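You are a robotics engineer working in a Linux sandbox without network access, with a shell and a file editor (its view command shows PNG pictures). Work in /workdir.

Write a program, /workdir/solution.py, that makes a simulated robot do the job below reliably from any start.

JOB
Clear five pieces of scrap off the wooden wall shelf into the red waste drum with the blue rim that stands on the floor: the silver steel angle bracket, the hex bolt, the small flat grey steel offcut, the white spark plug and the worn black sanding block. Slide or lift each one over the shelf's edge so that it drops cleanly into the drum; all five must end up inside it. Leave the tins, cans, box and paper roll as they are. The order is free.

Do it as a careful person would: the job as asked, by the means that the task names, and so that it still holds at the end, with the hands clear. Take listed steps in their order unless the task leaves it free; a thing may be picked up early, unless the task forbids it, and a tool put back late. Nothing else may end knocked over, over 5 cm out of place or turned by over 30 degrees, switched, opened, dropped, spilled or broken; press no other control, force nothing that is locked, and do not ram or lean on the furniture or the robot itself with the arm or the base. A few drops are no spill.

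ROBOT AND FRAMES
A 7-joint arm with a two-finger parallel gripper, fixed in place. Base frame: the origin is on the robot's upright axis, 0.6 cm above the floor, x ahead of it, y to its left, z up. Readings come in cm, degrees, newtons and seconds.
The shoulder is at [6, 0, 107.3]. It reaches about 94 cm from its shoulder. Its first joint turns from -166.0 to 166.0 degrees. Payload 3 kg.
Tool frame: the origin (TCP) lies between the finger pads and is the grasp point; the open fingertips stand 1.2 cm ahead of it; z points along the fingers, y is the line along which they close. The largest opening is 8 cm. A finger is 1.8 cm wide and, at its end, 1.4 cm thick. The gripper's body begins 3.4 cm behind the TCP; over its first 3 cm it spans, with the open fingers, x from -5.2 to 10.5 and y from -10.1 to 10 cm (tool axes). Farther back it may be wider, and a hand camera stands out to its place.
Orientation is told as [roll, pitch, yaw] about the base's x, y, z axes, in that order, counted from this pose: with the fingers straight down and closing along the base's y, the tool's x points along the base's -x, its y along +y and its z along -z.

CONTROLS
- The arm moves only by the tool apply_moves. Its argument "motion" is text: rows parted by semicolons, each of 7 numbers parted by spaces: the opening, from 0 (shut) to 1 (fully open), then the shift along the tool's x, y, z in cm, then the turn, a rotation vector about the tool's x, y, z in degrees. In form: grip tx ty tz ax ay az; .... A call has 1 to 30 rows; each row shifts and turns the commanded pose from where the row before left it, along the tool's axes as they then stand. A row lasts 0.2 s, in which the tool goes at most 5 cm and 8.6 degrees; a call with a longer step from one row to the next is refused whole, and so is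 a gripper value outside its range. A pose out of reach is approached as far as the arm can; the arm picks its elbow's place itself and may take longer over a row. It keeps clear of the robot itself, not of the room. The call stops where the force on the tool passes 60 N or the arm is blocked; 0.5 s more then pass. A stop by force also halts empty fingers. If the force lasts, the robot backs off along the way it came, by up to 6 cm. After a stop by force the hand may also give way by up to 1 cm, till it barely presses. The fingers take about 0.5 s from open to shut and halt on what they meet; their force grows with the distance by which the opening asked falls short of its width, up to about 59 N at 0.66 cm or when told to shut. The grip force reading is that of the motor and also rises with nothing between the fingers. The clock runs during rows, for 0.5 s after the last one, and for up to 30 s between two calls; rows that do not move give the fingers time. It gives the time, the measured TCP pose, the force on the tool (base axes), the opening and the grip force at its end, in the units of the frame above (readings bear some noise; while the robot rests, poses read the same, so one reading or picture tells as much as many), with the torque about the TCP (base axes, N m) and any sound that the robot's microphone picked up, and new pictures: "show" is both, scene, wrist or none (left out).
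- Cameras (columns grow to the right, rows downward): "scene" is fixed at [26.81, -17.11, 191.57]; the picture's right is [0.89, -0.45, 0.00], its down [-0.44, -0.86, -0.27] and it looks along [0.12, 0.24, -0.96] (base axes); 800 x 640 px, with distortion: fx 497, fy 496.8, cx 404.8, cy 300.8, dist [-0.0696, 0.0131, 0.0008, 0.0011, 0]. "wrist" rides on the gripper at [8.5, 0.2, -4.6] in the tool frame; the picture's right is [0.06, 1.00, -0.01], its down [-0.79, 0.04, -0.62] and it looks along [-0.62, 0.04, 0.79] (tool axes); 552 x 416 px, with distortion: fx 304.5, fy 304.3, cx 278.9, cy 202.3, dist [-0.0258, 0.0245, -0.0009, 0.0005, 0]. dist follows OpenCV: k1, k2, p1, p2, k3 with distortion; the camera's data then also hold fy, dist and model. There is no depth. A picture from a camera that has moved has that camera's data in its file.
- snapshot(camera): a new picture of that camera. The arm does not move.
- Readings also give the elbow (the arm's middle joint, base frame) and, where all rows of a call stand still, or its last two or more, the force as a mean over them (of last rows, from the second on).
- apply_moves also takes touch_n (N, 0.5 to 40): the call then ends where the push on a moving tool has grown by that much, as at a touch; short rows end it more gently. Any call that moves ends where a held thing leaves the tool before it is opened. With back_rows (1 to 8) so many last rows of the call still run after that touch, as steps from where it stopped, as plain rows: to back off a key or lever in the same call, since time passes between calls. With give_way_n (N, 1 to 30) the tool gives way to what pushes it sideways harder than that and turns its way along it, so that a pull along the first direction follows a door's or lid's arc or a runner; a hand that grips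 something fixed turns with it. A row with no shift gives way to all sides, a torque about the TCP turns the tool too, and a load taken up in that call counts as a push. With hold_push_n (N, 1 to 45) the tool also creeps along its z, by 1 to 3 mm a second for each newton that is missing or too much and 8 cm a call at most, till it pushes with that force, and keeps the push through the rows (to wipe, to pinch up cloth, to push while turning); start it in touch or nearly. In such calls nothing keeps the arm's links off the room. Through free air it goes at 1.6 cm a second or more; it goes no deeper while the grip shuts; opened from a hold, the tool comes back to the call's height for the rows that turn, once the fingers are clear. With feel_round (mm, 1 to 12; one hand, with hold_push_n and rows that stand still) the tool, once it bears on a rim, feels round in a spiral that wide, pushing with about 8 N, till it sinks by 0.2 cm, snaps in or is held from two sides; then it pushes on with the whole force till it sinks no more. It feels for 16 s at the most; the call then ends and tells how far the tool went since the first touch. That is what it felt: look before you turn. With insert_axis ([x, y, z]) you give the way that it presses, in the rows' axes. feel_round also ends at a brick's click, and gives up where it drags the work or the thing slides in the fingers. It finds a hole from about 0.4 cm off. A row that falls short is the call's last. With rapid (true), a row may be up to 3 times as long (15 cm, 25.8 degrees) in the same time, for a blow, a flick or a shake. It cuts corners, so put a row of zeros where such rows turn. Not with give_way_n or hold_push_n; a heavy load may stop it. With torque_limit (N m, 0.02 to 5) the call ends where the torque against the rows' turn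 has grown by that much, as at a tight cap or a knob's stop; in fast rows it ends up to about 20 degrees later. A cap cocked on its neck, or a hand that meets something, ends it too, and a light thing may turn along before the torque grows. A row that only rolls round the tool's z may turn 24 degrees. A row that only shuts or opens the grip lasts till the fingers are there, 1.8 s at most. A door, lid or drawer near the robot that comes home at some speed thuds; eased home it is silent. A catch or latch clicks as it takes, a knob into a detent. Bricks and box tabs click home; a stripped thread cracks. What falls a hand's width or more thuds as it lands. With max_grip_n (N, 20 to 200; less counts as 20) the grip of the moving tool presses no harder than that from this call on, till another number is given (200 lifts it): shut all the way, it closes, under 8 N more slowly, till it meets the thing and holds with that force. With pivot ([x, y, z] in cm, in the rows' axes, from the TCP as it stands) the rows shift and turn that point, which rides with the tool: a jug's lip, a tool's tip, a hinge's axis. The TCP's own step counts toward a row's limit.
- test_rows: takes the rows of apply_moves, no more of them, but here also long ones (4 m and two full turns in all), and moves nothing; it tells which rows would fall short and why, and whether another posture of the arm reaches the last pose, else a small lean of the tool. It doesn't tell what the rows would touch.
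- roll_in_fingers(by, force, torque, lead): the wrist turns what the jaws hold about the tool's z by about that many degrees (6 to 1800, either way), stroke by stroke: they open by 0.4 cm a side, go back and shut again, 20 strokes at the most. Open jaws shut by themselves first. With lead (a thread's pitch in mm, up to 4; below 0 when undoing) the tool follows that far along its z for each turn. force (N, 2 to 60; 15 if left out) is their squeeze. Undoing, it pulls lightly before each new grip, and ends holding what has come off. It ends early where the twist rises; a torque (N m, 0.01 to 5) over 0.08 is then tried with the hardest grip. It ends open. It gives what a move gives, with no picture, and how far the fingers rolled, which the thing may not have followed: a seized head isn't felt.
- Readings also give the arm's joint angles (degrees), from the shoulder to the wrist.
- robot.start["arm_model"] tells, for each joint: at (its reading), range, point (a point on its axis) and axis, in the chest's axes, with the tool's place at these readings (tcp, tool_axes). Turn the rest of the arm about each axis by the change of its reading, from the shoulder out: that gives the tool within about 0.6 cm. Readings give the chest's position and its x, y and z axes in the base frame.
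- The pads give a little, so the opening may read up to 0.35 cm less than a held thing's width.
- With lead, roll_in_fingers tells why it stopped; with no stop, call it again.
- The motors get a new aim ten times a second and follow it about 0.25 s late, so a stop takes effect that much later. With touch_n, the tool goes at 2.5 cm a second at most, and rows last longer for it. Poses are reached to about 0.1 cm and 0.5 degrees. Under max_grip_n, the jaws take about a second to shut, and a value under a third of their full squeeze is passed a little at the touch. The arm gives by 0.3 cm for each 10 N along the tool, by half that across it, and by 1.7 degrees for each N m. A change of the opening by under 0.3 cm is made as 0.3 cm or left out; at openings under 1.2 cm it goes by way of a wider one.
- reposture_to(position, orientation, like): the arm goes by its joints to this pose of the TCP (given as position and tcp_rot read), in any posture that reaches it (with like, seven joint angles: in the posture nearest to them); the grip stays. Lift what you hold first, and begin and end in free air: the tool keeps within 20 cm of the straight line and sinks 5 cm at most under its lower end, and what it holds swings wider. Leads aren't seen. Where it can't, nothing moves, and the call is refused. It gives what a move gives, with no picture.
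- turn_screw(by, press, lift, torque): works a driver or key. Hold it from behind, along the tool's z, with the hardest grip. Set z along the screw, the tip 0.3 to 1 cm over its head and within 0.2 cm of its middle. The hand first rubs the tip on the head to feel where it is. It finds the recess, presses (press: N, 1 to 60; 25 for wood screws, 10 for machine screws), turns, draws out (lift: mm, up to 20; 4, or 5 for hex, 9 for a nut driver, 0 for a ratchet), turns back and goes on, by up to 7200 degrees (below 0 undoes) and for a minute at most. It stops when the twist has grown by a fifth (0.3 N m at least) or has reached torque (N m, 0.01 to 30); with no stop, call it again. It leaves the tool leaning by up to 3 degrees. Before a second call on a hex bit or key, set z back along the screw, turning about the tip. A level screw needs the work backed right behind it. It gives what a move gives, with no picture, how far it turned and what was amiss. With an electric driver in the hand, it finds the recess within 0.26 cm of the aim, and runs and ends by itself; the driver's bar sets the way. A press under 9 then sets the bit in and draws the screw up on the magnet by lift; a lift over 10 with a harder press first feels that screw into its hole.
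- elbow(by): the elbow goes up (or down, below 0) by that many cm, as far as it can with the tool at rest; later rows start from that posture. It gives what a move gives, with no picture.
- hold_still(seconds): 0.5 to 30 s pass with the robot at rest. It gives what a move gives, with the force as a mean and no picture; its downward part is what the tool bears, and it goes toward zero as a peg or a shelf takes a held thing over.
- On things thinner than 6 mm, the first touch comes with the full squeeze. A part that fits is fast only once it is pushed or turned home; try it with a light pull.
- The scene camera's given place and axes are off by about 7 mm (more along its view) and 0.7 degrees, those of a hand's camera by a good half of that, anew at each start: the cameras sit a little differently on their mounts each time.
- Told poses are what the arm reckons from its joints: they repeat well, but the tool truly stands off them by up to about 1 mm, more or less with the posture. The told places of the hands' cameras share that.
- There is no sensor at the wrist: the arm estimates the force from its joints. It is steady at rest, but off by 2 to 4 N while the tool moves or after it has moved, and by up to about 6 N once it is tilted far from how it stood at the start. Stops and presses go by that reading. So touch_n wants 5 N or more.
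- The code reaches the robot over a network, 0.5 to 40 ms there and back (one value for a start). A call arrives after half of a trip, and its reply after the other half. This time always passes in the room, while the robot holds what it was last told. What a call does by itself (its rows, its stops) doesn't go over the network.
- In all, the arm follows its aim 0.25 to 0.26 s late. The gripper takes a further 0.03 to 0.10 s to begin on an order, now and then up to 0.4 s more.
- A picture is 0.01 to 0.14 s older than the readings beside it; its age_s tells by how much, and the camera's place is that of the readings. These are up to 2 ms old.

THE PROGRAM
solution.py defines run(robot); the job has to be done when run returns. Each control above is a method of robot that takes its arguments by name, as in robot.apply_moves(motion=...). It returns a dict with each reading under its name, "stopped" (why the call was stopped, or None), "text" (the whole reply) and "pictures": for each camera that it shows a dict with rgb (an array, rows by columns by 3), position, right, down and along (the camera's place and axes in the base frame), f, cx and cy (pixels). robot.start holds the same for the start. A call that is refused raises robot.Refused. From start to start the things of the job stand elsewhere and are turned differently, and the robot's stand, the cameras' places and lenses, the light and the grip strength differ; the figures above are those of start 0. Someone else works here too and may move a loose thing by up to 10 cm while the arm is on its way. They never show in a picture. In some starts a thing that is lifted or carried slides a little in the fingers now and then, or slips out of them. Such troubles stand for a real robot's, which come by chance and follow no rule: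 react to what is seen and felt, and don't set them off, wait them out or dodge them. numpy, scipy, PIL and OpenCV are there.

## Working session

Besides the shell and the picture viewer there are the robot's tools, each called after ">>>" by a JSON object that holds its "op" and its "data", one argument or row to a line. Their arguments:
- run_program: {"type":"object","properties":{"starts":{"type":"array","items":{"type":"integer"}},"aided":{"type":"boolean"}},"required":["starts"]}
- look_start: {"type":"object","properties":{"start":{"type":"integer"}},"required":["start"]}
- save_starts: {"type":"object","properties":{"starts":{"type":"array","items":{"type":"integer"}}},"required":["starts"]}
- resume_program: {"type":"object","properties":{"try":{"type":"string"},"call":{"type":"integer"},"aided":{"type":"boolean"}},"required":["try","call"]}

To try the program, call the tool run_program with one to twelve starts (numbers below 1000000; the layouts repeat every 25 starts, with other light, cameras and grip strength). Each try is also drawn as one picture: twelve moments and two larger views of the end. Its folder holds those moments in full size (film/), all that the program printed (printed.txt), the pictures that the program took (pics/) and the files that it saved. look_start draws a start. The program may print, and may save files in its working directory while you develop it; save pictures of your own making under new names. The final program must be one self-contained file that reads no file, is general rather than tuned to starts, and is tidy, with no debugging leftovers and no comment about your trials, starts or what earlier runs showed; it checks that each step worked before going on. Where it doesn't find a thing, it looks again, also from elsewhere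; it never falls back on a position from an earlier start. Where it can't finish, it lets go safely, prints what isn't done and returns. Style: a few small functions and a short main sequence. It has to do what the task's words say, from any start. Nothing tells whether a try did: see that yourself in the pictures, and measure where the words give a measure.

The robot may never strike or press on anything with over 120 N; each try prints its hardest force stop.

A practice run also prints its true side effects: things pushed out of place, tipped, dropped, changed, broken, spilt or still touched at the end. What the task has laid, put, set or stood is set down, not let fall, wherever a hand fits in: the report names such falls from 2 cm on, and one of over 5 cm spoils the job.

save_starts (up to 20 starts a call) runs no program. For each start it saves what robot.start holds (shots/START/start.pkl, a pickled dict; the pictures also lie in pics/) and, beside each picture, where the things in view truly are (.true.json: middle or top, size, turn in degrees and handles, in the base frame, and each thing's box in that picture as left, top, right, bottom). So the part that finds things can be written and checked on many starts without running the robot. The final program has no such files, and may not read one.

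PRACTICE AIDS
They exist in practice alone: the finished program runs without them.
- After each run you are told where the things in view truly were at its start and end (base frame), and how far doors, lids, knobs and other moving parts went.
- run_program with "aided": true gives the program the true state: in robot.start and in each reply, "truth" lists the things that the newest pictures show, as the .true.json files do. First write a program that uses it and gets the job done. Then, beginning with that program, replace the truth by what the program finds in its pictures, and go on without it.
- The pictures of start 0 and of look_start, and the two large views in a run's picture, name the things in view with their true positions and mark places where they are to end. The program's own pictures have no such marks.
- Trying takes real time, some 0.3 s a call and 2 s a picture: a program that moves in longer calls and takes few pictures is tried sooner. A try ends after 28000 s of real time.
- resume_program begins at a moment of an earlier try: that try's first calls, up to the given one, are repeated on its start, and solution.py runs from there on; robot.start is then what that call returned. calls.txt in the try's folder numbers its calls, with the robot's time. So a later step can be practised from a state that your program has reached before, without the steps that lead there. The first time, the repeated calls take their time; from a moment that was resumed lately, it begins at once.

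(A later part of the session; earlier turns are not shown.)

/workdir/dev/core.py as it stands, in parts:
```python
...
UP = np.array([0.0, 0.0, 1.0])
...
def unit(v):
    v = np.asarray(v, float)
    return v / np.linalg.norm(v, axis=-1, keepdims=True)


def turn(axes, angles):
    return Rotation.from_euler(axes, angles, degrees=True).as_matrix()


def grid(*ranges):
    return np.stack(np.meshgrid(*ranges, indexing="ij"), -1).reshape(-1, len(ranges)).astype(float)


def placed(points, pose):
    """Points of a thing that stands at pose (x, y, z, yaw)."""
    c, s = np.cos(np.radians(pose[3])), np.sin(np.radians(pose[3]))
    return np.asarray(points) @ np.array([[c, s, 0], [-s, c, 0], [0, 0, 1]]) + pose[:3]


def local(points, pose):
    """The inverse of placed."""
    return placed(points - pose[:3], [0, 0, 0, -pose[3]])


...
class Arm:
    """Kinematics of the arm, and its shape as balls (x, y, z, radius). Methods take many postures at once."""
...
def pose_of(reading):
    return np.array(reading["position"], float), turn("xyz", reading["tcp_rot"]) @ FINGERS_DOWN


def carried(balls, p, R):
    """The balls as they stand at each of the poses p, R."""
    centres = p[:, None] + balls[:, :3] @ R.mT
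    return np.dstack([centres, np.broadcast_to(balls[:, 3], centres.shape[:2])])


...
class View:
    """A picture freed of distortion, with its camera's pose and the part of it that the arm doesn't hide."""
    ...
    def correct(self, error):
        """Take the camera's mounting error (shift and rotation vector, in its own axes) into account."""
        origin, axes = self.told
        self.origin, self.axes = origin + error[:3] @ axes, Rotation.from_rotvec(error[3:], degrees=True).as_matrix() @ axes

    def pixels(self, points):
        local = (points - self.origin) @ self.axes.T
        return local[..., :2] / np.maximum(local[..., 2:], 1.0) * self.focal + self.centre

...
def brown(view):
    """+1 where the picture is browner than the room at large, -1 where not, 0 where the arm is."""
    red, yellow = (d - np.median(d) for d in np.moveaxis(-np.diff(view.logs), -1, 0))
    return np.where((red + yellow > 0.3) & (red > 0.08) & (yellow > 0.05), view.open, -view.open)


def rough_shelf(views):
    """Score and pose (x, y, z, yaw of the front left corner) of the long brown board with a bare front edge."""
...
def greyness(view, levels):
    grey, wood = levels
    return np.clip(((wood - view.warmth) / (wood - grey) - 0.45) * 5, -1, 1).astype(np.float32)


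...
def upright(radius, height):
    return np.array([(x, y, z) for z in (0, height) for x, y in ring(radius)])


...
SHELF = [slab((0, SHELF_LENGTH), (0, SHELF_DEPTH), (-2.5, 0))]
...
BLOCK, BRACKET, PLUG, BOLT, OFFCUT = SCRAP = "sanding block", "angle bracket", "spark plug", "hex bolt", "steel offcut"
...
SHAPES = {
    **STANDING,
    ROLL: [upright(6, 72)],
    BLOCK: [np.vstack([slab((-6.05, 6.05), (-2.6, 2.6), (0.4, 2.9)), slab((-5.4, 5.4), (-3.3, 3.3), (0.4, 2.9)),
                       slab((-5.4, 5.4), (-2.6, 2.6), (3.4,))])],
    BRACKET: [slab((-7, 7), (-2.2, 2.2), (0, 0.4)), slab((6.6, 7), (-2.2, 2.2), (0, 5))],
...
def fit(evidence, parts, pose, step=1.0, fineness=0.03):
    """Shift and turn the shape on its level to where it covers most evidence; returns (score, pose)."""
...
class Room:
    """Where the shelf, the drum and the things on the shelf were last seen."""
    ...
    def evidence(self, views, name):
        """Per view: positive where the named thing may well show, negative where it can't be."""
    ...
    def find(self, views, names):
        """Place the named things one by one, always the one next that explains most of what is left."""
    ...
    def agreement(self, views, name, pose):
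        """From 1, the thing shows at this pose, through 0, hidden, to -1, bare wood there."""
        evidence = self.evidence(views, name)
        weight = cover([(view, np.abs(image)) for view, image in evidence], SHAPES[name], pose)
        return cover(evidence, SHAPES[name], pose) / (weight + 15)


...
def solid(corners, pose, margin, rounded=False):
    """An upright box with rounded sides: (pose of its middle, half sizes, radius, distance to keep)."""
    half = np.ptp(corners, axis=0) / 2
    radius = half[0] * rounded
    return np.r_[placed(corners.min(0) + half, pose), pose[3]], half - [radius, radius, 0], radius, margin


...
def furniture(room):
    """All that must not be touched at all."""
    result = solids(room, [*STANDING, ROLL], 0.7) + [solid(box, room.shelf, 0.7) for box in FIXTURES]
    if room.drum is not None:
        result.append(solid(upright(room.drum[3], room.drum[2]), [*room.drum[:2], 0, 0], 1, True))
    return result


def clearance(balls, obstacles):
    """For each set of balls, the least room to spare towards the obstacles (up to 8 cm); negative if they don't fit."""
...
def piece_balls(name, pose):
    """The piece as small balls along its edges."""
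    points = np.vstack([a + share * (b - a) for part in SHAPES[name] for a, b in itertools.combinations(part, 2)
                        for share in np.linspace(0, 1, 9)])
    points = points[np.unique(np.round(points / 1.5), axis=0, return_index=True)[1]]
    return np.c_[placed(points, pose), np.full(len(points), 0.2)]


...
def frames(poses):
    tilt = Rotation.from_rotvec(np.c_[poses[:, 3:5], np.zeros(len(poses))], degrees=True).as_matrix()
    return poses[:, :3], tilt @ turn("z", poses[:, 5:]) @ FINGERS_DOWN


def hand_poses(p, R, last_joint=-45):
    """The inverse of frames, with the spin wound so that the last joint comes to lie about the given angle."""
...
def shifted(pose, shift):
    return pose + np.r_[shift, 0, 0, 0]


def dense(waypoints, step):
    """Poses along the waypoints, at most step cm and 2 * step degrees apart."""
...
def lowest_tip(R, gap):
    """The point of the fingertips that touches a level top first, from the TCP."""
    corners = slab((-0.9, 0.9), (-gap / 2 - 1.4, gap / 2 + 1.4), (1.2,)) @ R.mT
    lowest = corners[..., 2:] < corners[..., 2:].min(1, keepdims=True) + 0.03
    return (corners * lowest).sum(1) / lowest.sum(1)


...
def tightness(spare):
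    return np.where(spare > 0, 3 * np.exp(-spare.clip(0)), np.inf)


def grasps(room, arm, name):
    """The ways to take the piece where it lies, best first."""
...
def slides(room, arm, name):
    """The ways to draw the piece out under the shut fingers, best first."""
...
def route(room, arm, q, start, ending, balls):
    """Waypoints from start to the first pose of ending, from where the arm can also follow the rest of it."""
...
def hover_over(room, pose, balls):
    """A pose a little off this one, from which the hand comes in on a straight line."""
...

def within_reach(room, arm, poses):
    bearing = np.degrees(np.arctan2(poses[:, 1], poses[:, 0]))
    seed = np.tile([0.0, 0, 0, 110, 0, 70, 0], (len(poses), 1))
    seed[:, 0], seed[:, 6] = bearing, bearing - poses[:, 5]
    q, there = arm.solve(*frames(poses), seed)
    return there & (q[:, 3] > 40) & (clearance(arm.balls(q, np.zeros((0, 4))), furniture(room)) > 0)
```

View /workdir/runs/009_start13/pics/000_scene.png

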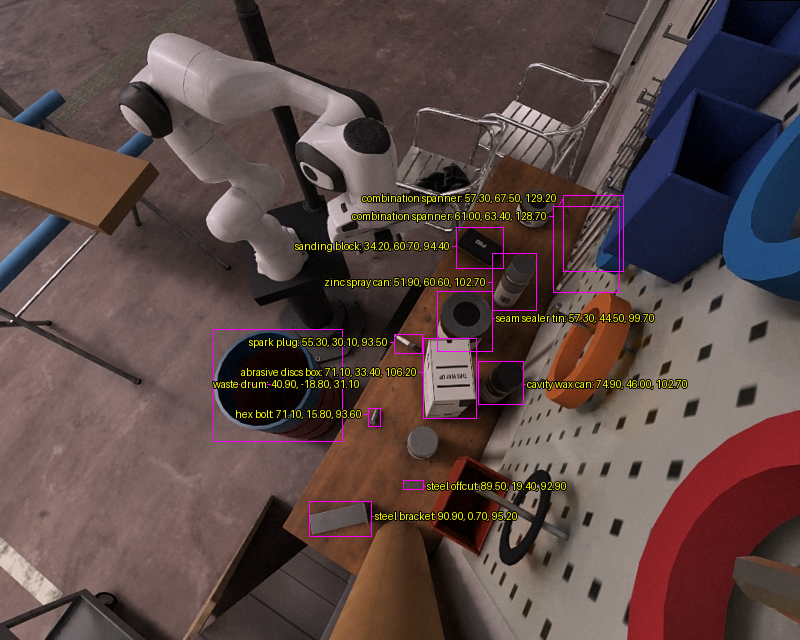

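View /workdir/runs/005_start13/pics/007_wrist.png

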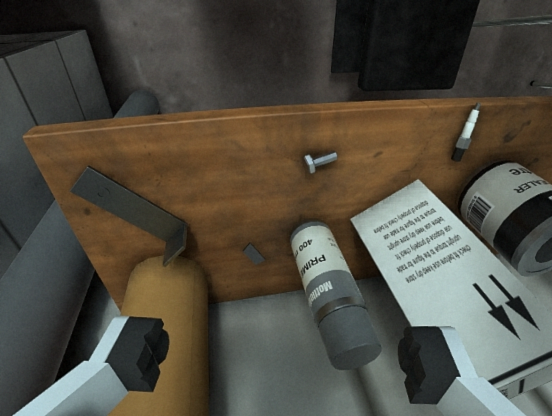

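```bash
cd /workdir/dev; cat > f_exec.py <<'EOF'
# ---------------------------------------------------------------- moving and looking

# Where the hand's camera stands and what it looks at, in the shelf's frame, and which way its pictures' columns run.
MIDDLE_VIEWS = [((55, -18, 30), (75, 15, 0), UP), ((85, -12, 40), (62, 14, 0), UP)]
OUTER_VIEWS = [((45, -12, 38), (28, 14, 0), (0, 1, 0)), ((16, -14, 32), (36, 15, 0), UP),
               ((90, -18, 28), (108, 14, 0), UP), ((118, -12, 34), (102, 14, 0), (0, 1, 0)),
               ((95, -30, 35), (105, -20, -35), (0, 1, 0))]


class Hand:
    """The robot as the rest of the program uses it."""

    def __init__(self, robot):
        self.robot, self.arm, self.reading, self.opening = robot, Arm(robot.start), robot.start, 8.0

    @property
    def joints(self):
        return np.array(self.reading["joint angles"])

    @property
    def pose(self):
        p, R = pose_of(self.reading)
        return hand_poses(p[None], R[None], self.joints[6])[0]

    def move(self, waypoints, step=3.0, **options):
        """Go through the waypoints by step cm a row; False if the arm was stopped on the way."""
        legs = itertools.pairwise([self.pose, *waypoints])
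        poses = np.vstack([[*dense(leg, step)[1:], leg[1]] for leg in legs])
        for begin in range(0, len(poses), 30):
            p, R = frames(np.vstack([self.pose, poses[begin:begin + 30]]))
            shifts, turns = R[:-1].mT @ np.diff(p, axis=0)[..., None], Rotation.from_matrix(R[:-1].mT @ R[1:])
            rows = np.c_[np.full(len(shifts), self.opening / 8), shifts[..., 0], turns.as_rotvec(degrees=True)]
            self.reading = self.robot.apply_moves(motion=";".join(" ".join(f"{x:.4f}" for x in row) for row in rows), **options)
            if self.reading["stopped"]:
                return False
        return True

    def grip(self, opening, **options):
        """Drive the fingers to this opening with the arm at rest; returns the gap that they reach."""
        self.opening = opening
        self.reading = self.robot.apply_moves(motion=";".join([f"{opening / 8:.4f} 0 0 0 0 0 0"] * 3), **options)
        return self.reading["finger_gap"]

    def views(self):
        balls = self.arm.balls(self.joints[None], self.arm.hand(self.reading["finger_gap"]))[0]
        return [View(camera, picture, balls) for camera, picture in self.reading["pictures"].items()]

    def look(self, show="both"):
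        self.grip(self.opening, show=show)
        return self.views()


def viewpoint(arm, shelf, eye, target, upward):
    """The hand pose for a view, drawn in towards the robot as far as its reach demands."""
    eyes = placed(np.linspace(eye, (70, -15, 32), 20), shelf)
    along = unit(placed(target, shelf) - eyes)
    right = unit(np.cross(turn("z", shelf[3]) @ upward, along))
    R = np.stack([right, np.cross(along, right), along], -1) @ arm.lens_axes
    poses = hand_poses(eyes - R @ arm.lens, R)
    return poses[within_reach(arm, poses, []).argmax()]


def tour(hand, shelf, stations):
    views = []
    for count, station in enumerate(stations):
        hand.move([viewpoint(hand.arm, shelf, *station)])
        views += hand.look("both" if count % 2 else "wrist")
    return views


def survey(hand):
    views = hand.views()
    score, shelf = rough_shelf([view for view in views if view.camera == "scene"])
    _, depth, height = local(hand.pose[:3], shelf)
    hand.move([shifted(hand.pose, turn("z", shelf[3]) @ [0, min(0, -14 - depth), max(0, 30 - height)])])
    views = tour(hand, shelf, MIDDLE_VIEWS)
    score, shelf = rough_shelf(views)
    views += tour(hand, shelf, OUTER_VIEWS)
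    return Room(views, rough_shelf(views)[1])


def ending(action, hover):
    return [hover, action.pose] + ([] if action.shift is None else [shifted(action.pose, action.shift)])


def feasible(hand, room, actions):
    """The cheapest of the actions that the arm can get to and carry out, with the way there; None if there is none."""
    if not actions:
        return None
    poses = np.array([action.pose for action in actions])
    away = np.linalg.norm((poses - hand.pose) * [1, 1, 0, 0.2, 0.2, 0.2], axis=1)
    order = np.argsort([action.cost for action in actions] + np.minimum(away / 10, 1) + away / 200)[:300]
    for index in order[within_reach(hand.arm, poses[order], furniture(room))][:12]:
        action = actions[index]
        balls = hand.arm.hand(action.gap)
        hover = hover_over(room, action.pose, balls)
        way = None if hover is None else route(room, hand.arm, hand.joints, hand.pose, ending(action, hover), balls)
        if way is not None:
            return action, way
    return None


def next_step(hand, room):
    names = [name for name in SCRAP if name in room.things]
    takes = [action for name in names for action in grasps(room, hand.arm, name)]
    return (feasible(hand, room, [action for action in takes if action.cost < 3.5])
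            or feasible(hand, room, takes + [action for name in names for action in slides(room, hand.arm, name)]))


def touch_down(hand, pose):
    """Come down on what lies at this pose; True if the fingers meet it at about that height."""
    if hand.move([shifted(pose, UP * 0.5)], 0.5, touch_n=10):
        hand.move([shifted(pose, -UP * 0.9)], 0.1, touch_n=6)
    return bool(hand.reading["stopped"]) and abs(hand.pose[2] - pose[2]) < 0.6


def take(hand, room, action):
    hover = hand.pose
    tip = action.pose[2] + lowest_tip(frames(action.pose[None])[1], action.gap)[0, 2] - room.shelf[2]
    if tip < 0.3:
        down = touch_down(hand, shifted(action.pose, -UP * tip))
        hand.move([shifted(hand.pose, UP * (tip + 0.03))])
    else:
        down = hand.move([action.pose], 0.5, touch_n=10)
    if down and abs(hand.grip(0) - action.width) < 0.3 + 0.3 * action.width:
        return True
    hand.grip(action.gap)
    hand.move([hover], 1)
    return False


def drop_poses(hand, room, balls):
    middle = local(room.drum[:3], room.shelf)
    middle[1] = min(middle[1], (middle[1] - room.drum[3]) / 2)
    spot = placed(middle, room.shelf)
    rise, spin = grid((14, 24, 36, 48), np.arange(-150, 151, 15)).T
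    bearing = np.degrees(np.arctan2(spot[1], spot[0]))
    poses = np.c_[spot + UP * rise[:, None], 0 * rise, 0 * rise, bearing + 45 + spin]
    obstacles = furniture(room) + [solid(SHELF[0], room.shelf, 1)]
    cost = rise / 20 + np.abs(poses[:, 5] - hand.pose[5]) / 90 + tightness(clearance(carried(balls, *frames(poses)), obstacles) - 1)
    cost[~within_reach(hand.arm, poses, obstacles)] = np.inf
    return poses[np.argsort(cost)[:min(8, np.isfinite(cost).sum())]]


def discard(hand, room, action):
    hover = hand.pose
    if not take(hand, room, action):
        return False
    (p, R), gap = pose_of(hand.reading), hand.reading["finger_gap"]
    piece = piece_balls(action.name, room.things.pop(action.name))
    balls = np.vstack([hand.arm.hand(gap), np.c_[(piece[:, :3] - p) @ R, piece[:, 3]]])
    if not hand.move([shifted(hand.pose, UP), hover], 1):
        return False
    ways = (route(room, hand.arm, hand.joints, hand.pose, [pose], balls) for pose in drop_poses(hand, room, balls))
    way = next(filter(None, ways), None)
    if way is None or not hand.move(way[1:]):
        return False
    held = hand.reading["finger_gap"] > 0.15
    hand.grip(8)
    return held


def slide(hand, room, action):
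    if touch_down(hand, action.pose):
        pressed = shifted(hand.pose, -UP * 0.3)
        hand.move([pressed, shifted(pressed, action.shift)], 0.6)
        room.things[action.name] = room.things[action.name] + np.r_[action.shift, 0]
    hand.move([shifted(hand.pose, UP), hover_over(room, hand.pose, hand.arm.hand(0))], 1)


def run(robot):
    hand = Hand(robot)
    room = survey(hand)
    left = list(SCRAP)
    for _ in range(40):
        step = next_step(hand, room)
        if step is None:
            break
        action, way = step
        there = np.linalg.norm((way[-1] - way[0]) * [1, 1, 1, 0.2, 0.2, 0.2]) < 5
        hand.opening = action.gap
        if hand.move(way[1:]) and there:
            if action.shift is not None:
                slide(hand, room, action)
            elif discard(hand, room, action):
                left.remove(action.name)
                continue
        room.refresh(hand.look(), action.name)
    print("not done:", left)
EOF
python3 - <<'EOF'
import re
s=open('e_plan.py').read()
s=s.replace("def within_reach(room, arm, poses):","def within_reach(arm, poses, obstacles):").replace("np.zeros((0, 4))), furniture(room)) > 0)","np.zeros((0, 4))), obstacles) > 0)")
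open('e_plan.py','w').write(s)
s=open('c_view.py').read()
s=s.replace("d - np.median(d) for d","d - np.percentile(d, 50 if view.camera == \"scene\" else 30) for d")
open('c_view.py','w').write(s)
s=open('d_things.py').read()
s=s.rstrip('\n')+'''

    def refresh(self, views, target):
        """Follow the things that no longer show where they were, and fit the target anew."""
        for view in views:
            view.correct(self.errors[view.camera])
            view.grey = greyness(view, self.levels[view.camera])
        for name, pose in list(self.things.items()):
            if name == target:
                self.things[name] = pose = fit(self.evidence(views, name), SHAPES[name], pose, 0.5)[1]
            if self.agreement(views, name, pose) < (0.4 if name == target else -0.2):
                del self.things[name]
                self.find(views, [name])


'''
open('d_things.py','w').write(s)
EOF
cat > z_debug.py <<'EOF'


# ---- development only
import pickle, time, traceback
np.set_printoptions(suppress=True, precision=2, linewidth=200)
_NM={'steel bracket':BRACKET,'hex bolt':BOLT,'steel offcut':OFFCUT,'spark plug':PLUG,'sanding block':BLOCK}
_D={'log':[],'n':0,'room':None,'truth':{},'rooms':[]}
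class _Spy:
    def __init__(s,robot): s.r=robot; s.start=robot.start; s.Refused=robot.Refused; _D['log'].append(robot.start)
    def __getattr__(s,k):
        def f(**kw):
            r=getattr(s.r,k)(**kw); _D['n']+=1; r['call']=(k,kw); _D['log'].append(r)
            for t in r.get('truth') or []: _D['truth'][_NM.get(t['name'],t['name'])]=t
            if 'position' in r:
                p=np.array(r['position']); p=p if _D['room'] is None else local(p,_D['room'].shelf)
                print(' c%d t%.1f rows%d'%(_D['n'],r['t'],kw.get('motion','').count(';')+1),{a:b for a,b in kw.items() if a!='motion'} or '',p,'F',r['contact_force'],'gap',r['finger_gap'],r['gripper_force'],r['stopped'] or '',[ (a,r[a]) for a in r if 'sound' in a or 'heard' in a] or '')
            return r
        return f
def _draw(v,room):
    im=v.rgb[:,:,::-1].copy()
    for parts,pose in [(SHAPES[n],p) for n,p in room.things.items()]+[(SHELF,room.shelf)]+([([upright(room.drum[3],0)],[*room.drum[:3],0])] if room.drum is not None else []):
        for part in parts:
            P=placed(part,pose)
            if ((P-v.origin)@v.axes[2]).min()>1: cv2.polylines(im,[cv2.convexHull((v.pixels(P)*16).astype(np.int32))],True,(0,255,0),1,cv2.LINE_AA,4)
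    return im
def _wrap(owner,name,after):
    f=getattr(owner,name) if not isinstance(owner,dict) else owner[name]
    def g(*a,**k):
        t=time.process_time(); r=f(*a,**k); after(r,time.process_time()-t,*a); return r
    if isinstance(owner,dict): owner[name]=g
    else: setattr(owner,name,g)
def _room(r,t,room,views,*a):
    _D['room']=room; print('ROOM t%.0f'%t,room.shelf,'drum',None if room.drum is None else (local(room.drum[:3],room.shelf),round(room.drum[3],1)),{n:tuple(local(p[:3],room.shelf)[:2].round(1).tolist()) for n,p in room.things.items()}); _D['was']=dict(room.things)
    _D['rooms'].append((_D['n'],pickle.dumps(room.__dict__)))
def _refresh(r,t,room,views,*a):
    o=[]
    for n in set(room.things)|set(_D['was']):
        p,w=room.things.get(n),_D['was'].get(n)
        if p is None: o.append(n+' gone')
        elif w is None or np.abs(p-w).max()>1e-6:
            T=_D['truth'].get(n.split(',')[0])
            o.append('%s d=%s agree %.2f'%(n,'new' if w is None else (p-w)[[0,1,3]],room.agreement(views,n,p))+(' err %s'%(p[:2]-T['centre'][:2]) if T else ''))
    print('REFRESH t%.1f'%t,o); _D['was']=dict(room.things); _D['rooms'].append((_D['n'],pickle.dumps(room.__dict__)))
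    for v in views:
        if v.camera=='wrist': cv2.imwrite('fit_%03d.jpg'%_D['n'],_draw(v,room))
def _step(r,t,hand,room,*a):
    if r is None: print('STEP none t%.1f'%t); return
    a,way=r[:2]; z=np.array([0,0,0,room.shelf[3]])
    print('STEP t%.1f'%t,a.name,'cost %.1f'%a.cost,'at',local(a.pose[:3],room.things[a.name]),'tilt',local(np.r_[a.pose[3:5],0],z)[:2].round(),'spin %.0f'%(a.pose[5]-z[3]-90),'gap %.1f'%a.gap,'' if a.shift is None else 'SHIFT %s'%local(a.shift,z)[:2],'way',[tuple(local(w[:3],room.shelf).round().astype(int).tolist()) for w in way])
_wrap(Room,'__init__',_room); _wrap(Room,'refresh',_refresh); _wrap(globals(),'next_step',_step)
_run=run
def run(robot):
    try: _run(_Spy(robot))
    except Exception: print(traceback.format_exc())
    for r in _D['log']:
        for c in (r.get('pictures') or {}).values(): c['rgb']=cv2.imencode('.png',c['rgb'])[1]
    pickle.dump((_D['log'],_D['rooms']),open('log2.pkl','wb'))
EOF
cat > mk.sh <<'EOF'
cd /workdir/dev; cat [a-h]_*.py > core.py
if [ "$1" = final ]; then cp core.py ../solution.py; else cat core.py z_debug.py > ../solution.py; fi
EOF
sh mk.sh; python3 --version; python3 -c "import sys; sys.path.insert(0,'/workdir'); import solution"
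```

```text
Python 3.13.15
```

>>> {"op": "run_program", "data": {
  "starts": [3],
  "aided": true
}}

```text
start 3: the program ran to its end; ended at 266 s after 93 calls; force stops 0; side effects: sanding block is still touched; steel offcut was dropped, not set down; picture: runs/010_start3/film.png
truly, at the start (base frame, cm): steel bracket middle [73.5, -40.7, 94.6], turned -7.0 degrees; waste drum middle [26.4, -43.5, 29.0], turned -60.0 degrees; hex bolt middle [61.8, -29.0, 92.9], turned -79.0 degrees; steel offcut middle [73.1, -33.6, 92.2], turned -41.0 degrees; spark plug middle [67.3, -8.4, 92.9], turned -86.0 degrees; sanding block middle [80.6, 31.5, 93.8], turned -169.0 degrees; zinc spray can middle [71.6, 20.7, 102.1], turned -28.0 degrees; seam sealer tin middle [63.8, 4.2, 99.1], turned -133.0 degrees; combination spanner middle [84.0, 18.8, 128.6], turned -176.0 degrees; combination spanner middle [83.8, 24.3, 129.0], turned -179.0 degrees; combination spanner middle [84.3, 13.3, 128.1], turned 3.0 degrees; combination spanner middle [83.5, 29.8, 129.5], turned 94.0 degrees; combination spanner middle [83.3, 35.3, 130.0], turned -88.0 degrees; cavity wax can middle [78.5, -1.5, 102.1], turned -126.0 degrees; combination spanner middle [83.0, 40.8, 130.5], turned 168.0 degrees; stone chip tin middle [65.0, 49.5, 95.6], turned -59.0 degrees
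truly, at the end (base frame, cm): steel bracket middle [22.2, -42.5, 3.4], turned -13.0 degrees; waste drum middle [26.4, -43.5, 29.0], turned -60.0 degrees; hex bolt middle [12.7, -40.5, 1.7], turned 110.0 degrees; steel offcut middle [16.6, -38.6, 1.5], turned -97.0 degrees; spark plug middle [20.9, -34.5, 1.7], turned 23.0 degrees; sanding block middle [59.8, 30.6, 98.7], turned -169.0 degrees; zinc spray can middle [71.6, 20.7, 102.1], turned -28.0 degrees; stone chip tin middle [65.0, 49.5, 95.6], turned -59.0 degrees; seam sealer tin middle [63.8, 4.2, 99.1], turned -133.0 degrees; cavity wax can middle [78.5, -1.5, 102.1], turned -126.0 degrees; combination spanner middle [83.5, 29.8, 129.5], turned 94.0 degrees; combination spanner middle [83.8, 24.3, 129.0], turned -179.0 degrees; combination spanner middle [83.3, 35.3, 130.0], turned -88.0 degrees; combination spanner middle [84.0, 18.8, 128.6], turned -176.0 degrees; combination spanner middle [83.0, 40.8, 130.5], turned 168.0 degrees; combination spanner middle [84.3, 13.3, 128.1], turned 3.0 degrees
-1.6] gap 1.2 35.2  
 c77 t215.6 rows3  [110.29 -29.92 -18.84] F [0.6, -0.3, -0.3] gap 8.01 0.1  [('heard', 'thud, thud')]
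STEP t2.8 sanding block cost 6.1 at [-4.41  1.52  4.86] tilt [ 16. -18.] spin -47 gap 0.0 SHIFT [  0. -16.] way [(110, -30, -19), (110, -30, 8), (47, -16, 22), (37, 20, 10), (37, 20, 10)]
 c78 t225.6 rows30  [ 54.9  -18.16  19.94] F [0.0, -1.9, -0.8] gap 0.0 27.5  
 c79 t230.1 rows20  [36.93 20.2   9.81] F [-0.1, -1.2, -1.2] gap 0.0 27.1  
 c80 t231.2 rows3 {'show': 'both'} [36.93 20.19  9.83] F [0.0, -1.2, -1.2] gap 0.0 27.3  
REFRESH t0.0 ['sanding block d=[ 0.18 -0.19  0.31] agree 0.96 err [ 0.19 -0.07]', 'spark plug gone']
STEP t2.3 sanding block cost 6.4 at [-5.46  0.93  5.05] tilt [  9. -24.] spin -49 gap 0.0 SHIFT [  0. -16.] way [(37, 20, 10), (38, 19, 10)]
 c81 t234.7 rows3  [37.74 19.44 10.05] F [0.9, 0.0, -1.9] gap 0.0 26.8  
 c82 t237.6 rows12 {'touch_n': 10} [37.84 21.98  5.54] F [0.7, -0.4, -1.0] gap 0.0 26.7  
 c83 t240.1 rows15 {'touch_n': 6} [37.85 21.99  5.02] F [-0.3, -0.2, 1.8] gap 0.0 27.0 stopped in row 10: the force on the tool changed by as much as was asked; the commanded pose now lies on the row's line, as far along as the tool got 
 c84 t246.7 rows30  [37.87  5.92  4.95] F [3.1, 0.2, 4.7] gap 0.0 27.3  
 c85 t248.8 rows8  [37.88  3.34  9.61] F [0.0, -0.6, -2.6] gap 0.0 27.1  
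 c86 t249.9 rows3 {'show': 'both'} [37.88  3.35  9.59] F [0.1, -0.7, -2.6] gap 0.0 27.1  
REFRESH t0.0 ['sanding block d=[-16.07  -0.78  -0.42] agree 0.97 err [ 0.22 -0.15]']
STEP t0.1 sanding block cost 1.5 at [-1.28  0.    2.04] tilt [20.  3.] spin 9 gap 8.0  way [(38, 3, 10), (38, 5, 15), (38, 5, 7)]
 c87 t253.9 rows16  [38.19  5.15  7.02] F [-0.7, -1.3, -0.1] gap 7.96 0.0  
 c88 t255.0 rows3 {'show': 'both'} [38.19  5.15  7.04] F [-0.7, -1.3, -0.1] gap 7.96 0.0  
REFRESH t0.0 ['sanding block d=[ 0.01  0.22 -0.41] agree 0.98 err [0.23 0.07]']
STEP t0.1 sanding block cost 1.4 at [-1.28 -0.    2.04] tilt [20.  3.] spin 8 gap 8.0  way [(38, 5, 7), (38, 5, 7)]
 c89 t256.1 rows2  [38.05  5.22  7.08] F [-1.7, -1.5, -0.7] gap 7.96 0.1  
 c90 t259.9 rows16 {'touch_n': 10} [37.9  10.06  1.96] F [-0.5, 0.2, -0.1] gap 7.96 0.1  
 c91 t261.2 rows3  [37.89 10.05  2.05] F [0.3, -0.2, 1.7] gap 6.24 34.5  
 c92 t263.7 rows10  [38.09  5.27  6.98] F [-1.5, -0.7, -1.6] gap 6.24 34.1  
 c93 t265.7 rows3 {'show': 'both'} [38.1   5.29  7.03] F [-1.5, -0.5, -1.6] gap 6.24 34.2  
REFRESH t0.0 ['sanding block gone']
STEP none t0.0
not done: ['sanding block']
```

```bash
cd /workdir; cut -c1-230 runs/010_start3/printed.txt | sed 's/the force on the tool changed.*/TOUCH/' | head -105
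```

```text
 c1 t2.2 rows6  [ 39.09  18.05 121.99] F [0.6, -0.9, -1.4] gap 8.01 0.0  
 c2 t4.2 rows7  [ 44.1    9.36 120.51] F [-0.5, -1.0, -2.4] gap 8.01 0.0  
 c3 t5.3 rows3 {'show': 'wrist'} [ 44.09   9.38 120.52] F [-0.4, -1.1, -2.3] gap 8.01 0.0  
 c4 t8.6 rows14  [ 49.32  -9.15 128.65] F [0.6, -0.2, -0.9] gap 8.01 0.1  
 c5 t9.7 rows3 {'show': 'both'} [ 49.31  -9.15 128.65] F [0.6, -0.2, -0.9] gap 8.01 0.0  
 c6 t14.0 rows13  [ 49.35  25.73 125.66] F [-0.6, -1.3, -2.0] gap 8.01 0.1  
 c7 t15.1 rows3 {'show': 'wrist'} [ 49.36  25.7  125.67] F [-0.6, -1.2, -2.0] gap 8.01 0.0  
 c8 t17.6 rows10  [ 45.68  47.12 121.74] F [0.3, 0.3, -1.4] gap 8.01 0.0  
 c9 t18.7 rows3 {'show': 'both'} [ 45.7   47.08 121.77] F [0.3, 0.3, -1.4] gap 8.01 0.1  
 c10 t24.5 rows26  [ 46.17 -26.22 118.6 ] F [0.6, 0.9, -1.2] gap 8.01 0.1  
 c11 t25.6 rows3 {'show': 'wrist'} [ 46.17 -26.22 118.6 ] F [0.4, 0.8, -1.1] gap 8.01 0.0  
 c12 t28.0 rows9  [ 53.14 -42.75 121.95] F [-1.4, 0.0, -0.7] gap 8.01 0.1  
 c13 t29.1 rows3 {'show': 'both'} [ 53.14 -42.76 121.96] F [-1.3, 0.0, -0.7] gap 8.01 0.1  
 c14 t31.7 rows10  [ 31.45 -28.44 119.14] F [0.5, -0.6, -0.7] gap 8.01 0.1  
 c15 t32.8 rows3 {'show': 'wrist'} [ 31.48 -28.44 119.14] F [0.4, -0.6, -0.6] gap 8.01 0.0  
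ROOM t7 [ 51.73  68.16  92.06 -87.59] drum (array([110.3 , -29.88, -32.9 ]), np.float64(18.0)) {'big tin': (64.3, 9.4), 'box': (86.6, 24.0), 'small tin': (18.9, 12.6), 'can 1': (48.2, 17.9), 'can 2': (70.7, 23.7), 'can 3': (98.8, 
STEP t0.3 hex bolt cost 0.1 at [-0.3   0.    1.35] tilt [0. 0.] spin -81 gap 2.8  way [(96, -24, 27), (97, 3, 6)]
 c16 t46.9 rows16  [96.88  3.34  6.34] F [0.6, 0.6, -0.3] gap 2.78 0.0  
 c17 t48.0 rows3 {'show': 'both'} [96.87  3.33  6.36] F [0.6, 0.5, -0.4] gap 2.78 0.0  
REFRESH t0.1 ['hex bolt d=[ 0.26 -0.72 -1.11] agree 0.84 err [ 0.19 -0.55]']
STEP t0.3 hex bolt cost 0.1 at [-0.3  -0.    1.35] tilt [0. 0.] spin -82 gap 2.8  way [(97, 3, 6), (98, 4, 6)]
 c18 t49.4 rows2  [97.78  3.65  6.32] F [0.7, 1.2, -0.7] gap 2.78 0.1  
 c19 t52.3 rows12 {'touch_n': 10} [97.8   6.1   1.75] F [0.0, -0.4, -0.5] gap 2.78 0.1  
 c20 t54.7 rows16 {'touch_n': 6} [97.8   6.12  1.25] F [-0.3, 0.2, 0.5] gap 2.78 0.2 stopped in row 9: TOUCH
 c21 t55.6 rows2  [97.8   6.13  1.38] F [-0.3, 0.2, -0.4] gap 2.78 0.0  
 c22 t56.7 rows3  [97.8   6.13  1.39] F [0.1, 0.2, 0.1] gap 2.24 34.8  
 c23 t58.0 rows3  [97.8   6.13  1.39] F [0.1, 0.1, 0.0] gap 2.83 0.1  
 c24 t59.9 rows7  [97.71  3.52  6.31] F [0.2, -0.1, -1.7] gap 2.83 0.1  
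 c25 t61.0 rows3 {'show': 'both'} [97.72  3.53  6.3 ] F [0.3, -0.2, -1.7] gap 2.83 0.0  
REFRESH t0.1 ['hex bolt d=[-0.23  0.11  0.58] agree 0.71 err [ 0.16 -0.54]']
STEP t0.3 hex bolt cost 0.1 at [-0.3  -0.    1.35] tilt [0. 0.] spin -82 gap 2.8  way [(98, 4, 6), (98, 3, 6)]
 c26 t62.4 rows2  [97.64  3.5   6.35] F [0.2, -1.1, -1.1] gap 2.83 0.0  
 c27 t65.3 rows12 {'touch_n': 10} [97.65  5.92  1.77] F [0.2, 0.1, -0.7] gap 2.83 0.2  
 c28 t67.8 rows16 {'touch_n': 6} [97.65  5.94  1.25] F [0.4, 0.6, -0.2] gap 2.83 0.9 stopped in row 10: TOUCH
 c29 t68.7 rows2  [97.64  5.96  1.4 ] F [0.0, -0.2, -0.6] gap 2.83 0.1  
 c30 t70.4 rows3  [97.63  5.95  1.41] F [0.0, -0.6, -0.5] gap 1.04 35.0  
 c31 t72.5 rows8  [97.64  3.52  6.38] F [-0.2, 0.3, -2.5] gap 1.04 35.4  
 c32 t77.8 rows23  [110.4  -29.98 -18.85] F [-1.6, 0.6, -1.1] gap 1.01 34.7  
 c33 t79.3 rows3  [110.4  -29.99 -18.84] F [-1.6, 0.7, -0.6] gap 8.01 0.1  [('heard', 'thud, thud')]
STEP t0.2 steel offcut cost 2.4 at [0.03 0.07 1.34] tilt [ 9. -5.] spin -31 gap 4.0  way [(110, -30, -19), (110, -30, 8), (102, -16, 17), (102, 10, 5), (102, 10, 5)]
 c34 t86.1 rows30  [102.31   9.88   4.83] F [-1.1, 0.4, -0.5] gap 4.0 0.0  
 c35 t86.8 rows1  [102.44  10.06   5.  ] F [-0.4, 0.8, -1.4] gap 4.0 0.1  
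 c36 t87.9 rows3 {'show': 'both'} [102.44  10.06   5.01] F [-0.4, 0.8, -1.5] gap 4.0 0.1  
REFRESH t0.1 ['hex bolt gone', 'steel offcut d=[  1.35   6.46 177.57] agree 0.88 err [-0.15  0.4 ]']
STEP t0.3 angle bracket cost 3.0 at [-4.28 -0.    1.44] tilt [20. -3.] spin -10 gap 6.0  way [(102, 10, 5), (109, 10, 6)]
 c37 t89.9 rows5  [109.02  10.39   6.43] F [0.3, -0.9, -0.7] gap 6.01 0.1  
 c38 t91.0 rows3 {'show': 'both'} [108.99  10.41   6.42] F [0.3, -0.9, -0.7] gap 6.01 0.0  
REFRESH t0.1 ['angle bracket d=[0.14 0.   0.16] agree 0.98 err [ 0.1  -0.01]']
STEP t0.3 angle bracket cost 3.0 at [-4.28 -0.    1.44] tilt [20. -3.] spin -10 gap 6.0  way [(109, 10, 6), (109, 8, 6)]
 c39 t92.3 rows2  [108.92   8.07   6.4 ] F [0.2, -0.5, -1.2] gap 6.01 0.0  
 c40 t95.9 rows15 {'touch_n': 10} [109.01  13.05   1.96] F [0.4, -0.7, -1.1] gap 6.01 0.0  
 c41 t98.4 rows16 {'touch_n': 6} [109.01  13.06   1.48] F [-0.1, -0.8, -1.1] gap 6.01 0.0 stopped in row 10: TOUCH
 c42 t99.3 rows2  [109.02  13.07   1.48] F [-0.1, -0.8, -1.2] gap 6.01 0.2  
 c43 t100.7 rows3  [109.    13.09   1.48] F [1.1, 0.3, -0.7] gap 4.34 35.1  
 c44 t103.3 rows10  [108.89   7.99   6.44] F [-0.1, 1.5, -5.7] gap 4.34 35.0  
 c45 t109.5 rows28  [110.24 -29.89 -18.91] F [-0.3, 0.1, -3.7] gap 4.37 34.9  
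 c46 t110.8 rows3  [110.2  -29.81 -18.89] F [0.2, 0.1, -1.3] gap 7.98 0.1  [('heard', 'thud, thud')]
STEP t6.2 steel offcut cost 4.2 at [ 0.9  -0.32  1.76] tilt [21. 11.] spin 28 gap 0.0 SHIFT [ 7.07 -8.43] way [(110, -30, -19), (110, -30, 8), (96, -16, 19), (96, 16, 7), (96, 16, 7)]
 c47 t124.3 rows30  [96.44 11.02  8.8 ] F [-0.5, 0.0, -1.7] gap 0.0 26.6  
 c48 t125.6 rows4  [96.28 16.28  6.79] F [0.2, -0.4, -0.6] gap 0.0 27.4  
 c49 t127.4 rows3 {'show': 'both'} [96.3  16.26  6.79] F [0.0, -0.4, -0.5] gap 0.0 26.7  
REFRESH t0.0 ['angle bracket gone', 'steel offcut d=[-0.07 -0.03  3.65] agree 0.90 err [-0.22  0.37]']
STEP t7.8 steel offcut cost 5.2 at [ 2.03 -0.66  1.95] tilt [17. 19.] spin 30 gap 0.0 SHIFT [ 7.07 -8.43] way [(96, 16, 7), (96, 16, 7), (96, -16, 19), (96, 16, 7)]
 c50 t141.4 rows27  [96.16 16.02  6.84] F [-1.8, -0.6, -0.6] gap 0.0 26.8  
 c51 t144.1 rows11 {'touch_n': 10} [94.33 17.55  2.45] F [-0.8, -1.3, -0.9] gap 0.0 26.8  
 c52 t146.9 rows15 {'touch_n': 6} [94.37 17.57  1.94] F [-0.2, -0.8, 1.5] gap 0.0 27.1 stopped in row 11: TOUCH
 c53 t151.8 rows22  [101.54   9.16   1.86] F [-0.4, 0.3, 4.4] gap 0.0 27.4  
 c54 t153.9 rows8  [101.54   6.59   6.57] F [-0.4, -1.1, -2.1] gap 0.0 27.3  
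 c55 t155.0 rows3 {'show': 'both'} [101.52   6.62   6.57] F [-0.4, -0.5, -2.0] gap 0.0 26.9  
REFRESH t0.1 ['steel offcut d=[-8.06 -7.55 -0.72] agree 0.92 err [-0.18  0.32]']
STEP t0.3 steel offcut cost 0.1 at [-0.3  0.   1.2] tilt [0. 0.] spin -42 gap 3.6  way [(102, 7, 7), (102, 7, 15), (104, 8, 6)]
 c56 t159.5 rows18  [103.55   8.     6.2 ] F [-1.2, 0.0, -1.5] gap 3.59 0.0  
 c57 t160.6 rows3 {'show': 'both'} [103.53   8.     6.19] F [-1.2, 0.0, -1.5] gap 3.59 0.1  
REFRESH t0.1 ['steel offcut d=[-0.08 -0.04 -1.48] agree 0.92 err [-0.26  0.28]']
STEP t0.2 steel offcut cost 0.1 at [-0.3 -0.   1.2] tilt [0. 0.] spin -44 gap 3.6  way [(104, 8, 6), (104, 8, 6)]
 c58 t161.9 rows2  [103.66   7.9    6.12] F [-0.7, -0.2, -1.4] gap 3.59 0.0  
 c59 t164.8 rows12 {'touch_n': 10} [103.6   10.39   1.8 ] F [-0.8, -1.5, -0.7] gap 3.59 0.0  
 c60 t167.3 rows16 {'touch_n': 6} [103.63  10.4    1.26] F [0.9, -0.5, 0.2] gap 3.59 0.0 stopped in row 10: TOUCH
 c61 t168.2 rows2  [103.65  10.4    1.26] F [1.0, -0.9, -0.1] gap 3.59 0.0  
 c62 t169.5 rows3  [103.65  10.4    1.27] F [0.7, -0.9, 0.1] gap 1.95 34.6  
 c63 t171.6 rows8  [103.58   7.88   6.07] F [1.3, 0.2, -0.9] gap 1.95 35.1  
 c64 t177.3 rows24  [110.48 -29.83 -19.03] F [-0.8, -0.6, -1.3] gap 1.95 34.2  
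 c65 t178.8 rows3  [110.48 -29.85 -18.98] F [-0.4, -0.2, -1.5] gap 7.98 0.0  [('heard', 'thud')]
STEP t4.0 spark plug cost 4.5 at [ 3.22 -0.04  1.64] tilt [24. 18.] spin -143 gap 4.0  way [(110, -30, -19), (110, -30, 8), (79, 7, 7)]
 c66 t189.6 rows30  [81.99  3.84  6.75] F [-1.4, -0.1, -1.6] gap 3.98 0.1  
 c67 t190.7 rows3  [79.09  6.98  6.59] F [-1.0, 0.4, -1.9] gap 3.98 0.0  
 c68 t191.8 rows3 {'show': 'both'} [79.1   6.98  6.6 ] F [-0.8, 0.3, -2.1] gap 3.98 0.2  
REFRESH t0.0 ['spark plug d=[-0.2  -0.16  0.21] agree 0.79 err [ 0.03 -0.09]', 'steel offcut gone']
STEP t4.1 spark plug cost 4.3 at [ 3.22 -0.04  1.64] tilt [24. 18.] spin -143 gap 4.0  way [(79, 7, 7), (79, 7, 7)]
 c69 t197.0 rows2  [79.31  6.87  6.62] F [-0.2, -0.4, -1.1] gap 3.98 0.1  
 c70 t199.9 rows12 {'touch_n': 10} [77.57  9.2   1.95] F [-0.2, -0.4, -0.9] gap 3.98 0.1  
 c71 t202.0 rows15 {'touch_n': 6} [77.62  9.2   1.57] F [-1.1, -0.9, -0.3] gap 3.98 0.1 stopped in row 8: TOUCH
 c72 t202.9 rows2  [77.61  9.17  1.71] F [-1.2, -1.2, -1.3] gap 3.98 0.1  
 c73 t204.2 rows3  [77.61  9.17  1.73] F [-1.5, -1.3, -0.7] gap 1.22 35.3  
 c74 t206.3 rows8  [79.34  6.83  6.59] F [-1.0, -0.9, -1.6] gap 1.2 35.0  
 c75 t212.9 rows30  [110.16 -29.86 -12.96] F [0.4, 0.0, 0.2] gap 1.2 35.1  
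 c76 t214.1 rows3  [110.3  -29.91 -18.82] F [0.1, -0.5, -1.6] gap 1.2 35.2  
 c77 t215.6 rows3  [110.29 -29.92 -18.84] F [0.6, -0.3, -0.3] gap 8.01 0.1  [('heard', 'thud, thud')]
STEP t2.8 sanding block cost 6.1 at [-4.41  1.52  4.86] tilt [ 16. -18.] spin -47 gap 0.0 SHIFT [  0. -16.] way [(110, -30, -19), (110, -30, 8), (47, -16, 22), (37, 20, 10), (37, 20, 10)]
 c78 t225.6 rows30  [ 54.9  -18.16  19.94] F [0.0, -1.9, -0.8] gap 0.0 27.5  
 c79 t230.1 rows20  [36.93 20.2   9.81] F [-0.1, -1.2, -1.2] gap 0.0 27.1  
 c80 t231.2 rows3 {'show': 'both'} [36.93 20.19  9.83] F [0.0, -1.2, -1.2] gap 0.0 27.3  
REFRESH t0.0 ['sanding block d=[ 0.18 -0.19  0.31] agree 0.96 err [ 0.19 -0.07]', 'spark plug gone']
STEP t2.3 sanding block cost 6.4 at [-5.46  0.93  5.05] tilt [  9. -24.] spin -49 gap 0.0 SHIFT [  0. -16.] way [(37, 20, 10), (38, 19, 10)]
 c81 t234.7 rows3  [37.74 19.44 10.05] F [0.9, 0.0, -1.9] gap 0.0 26.8  
```

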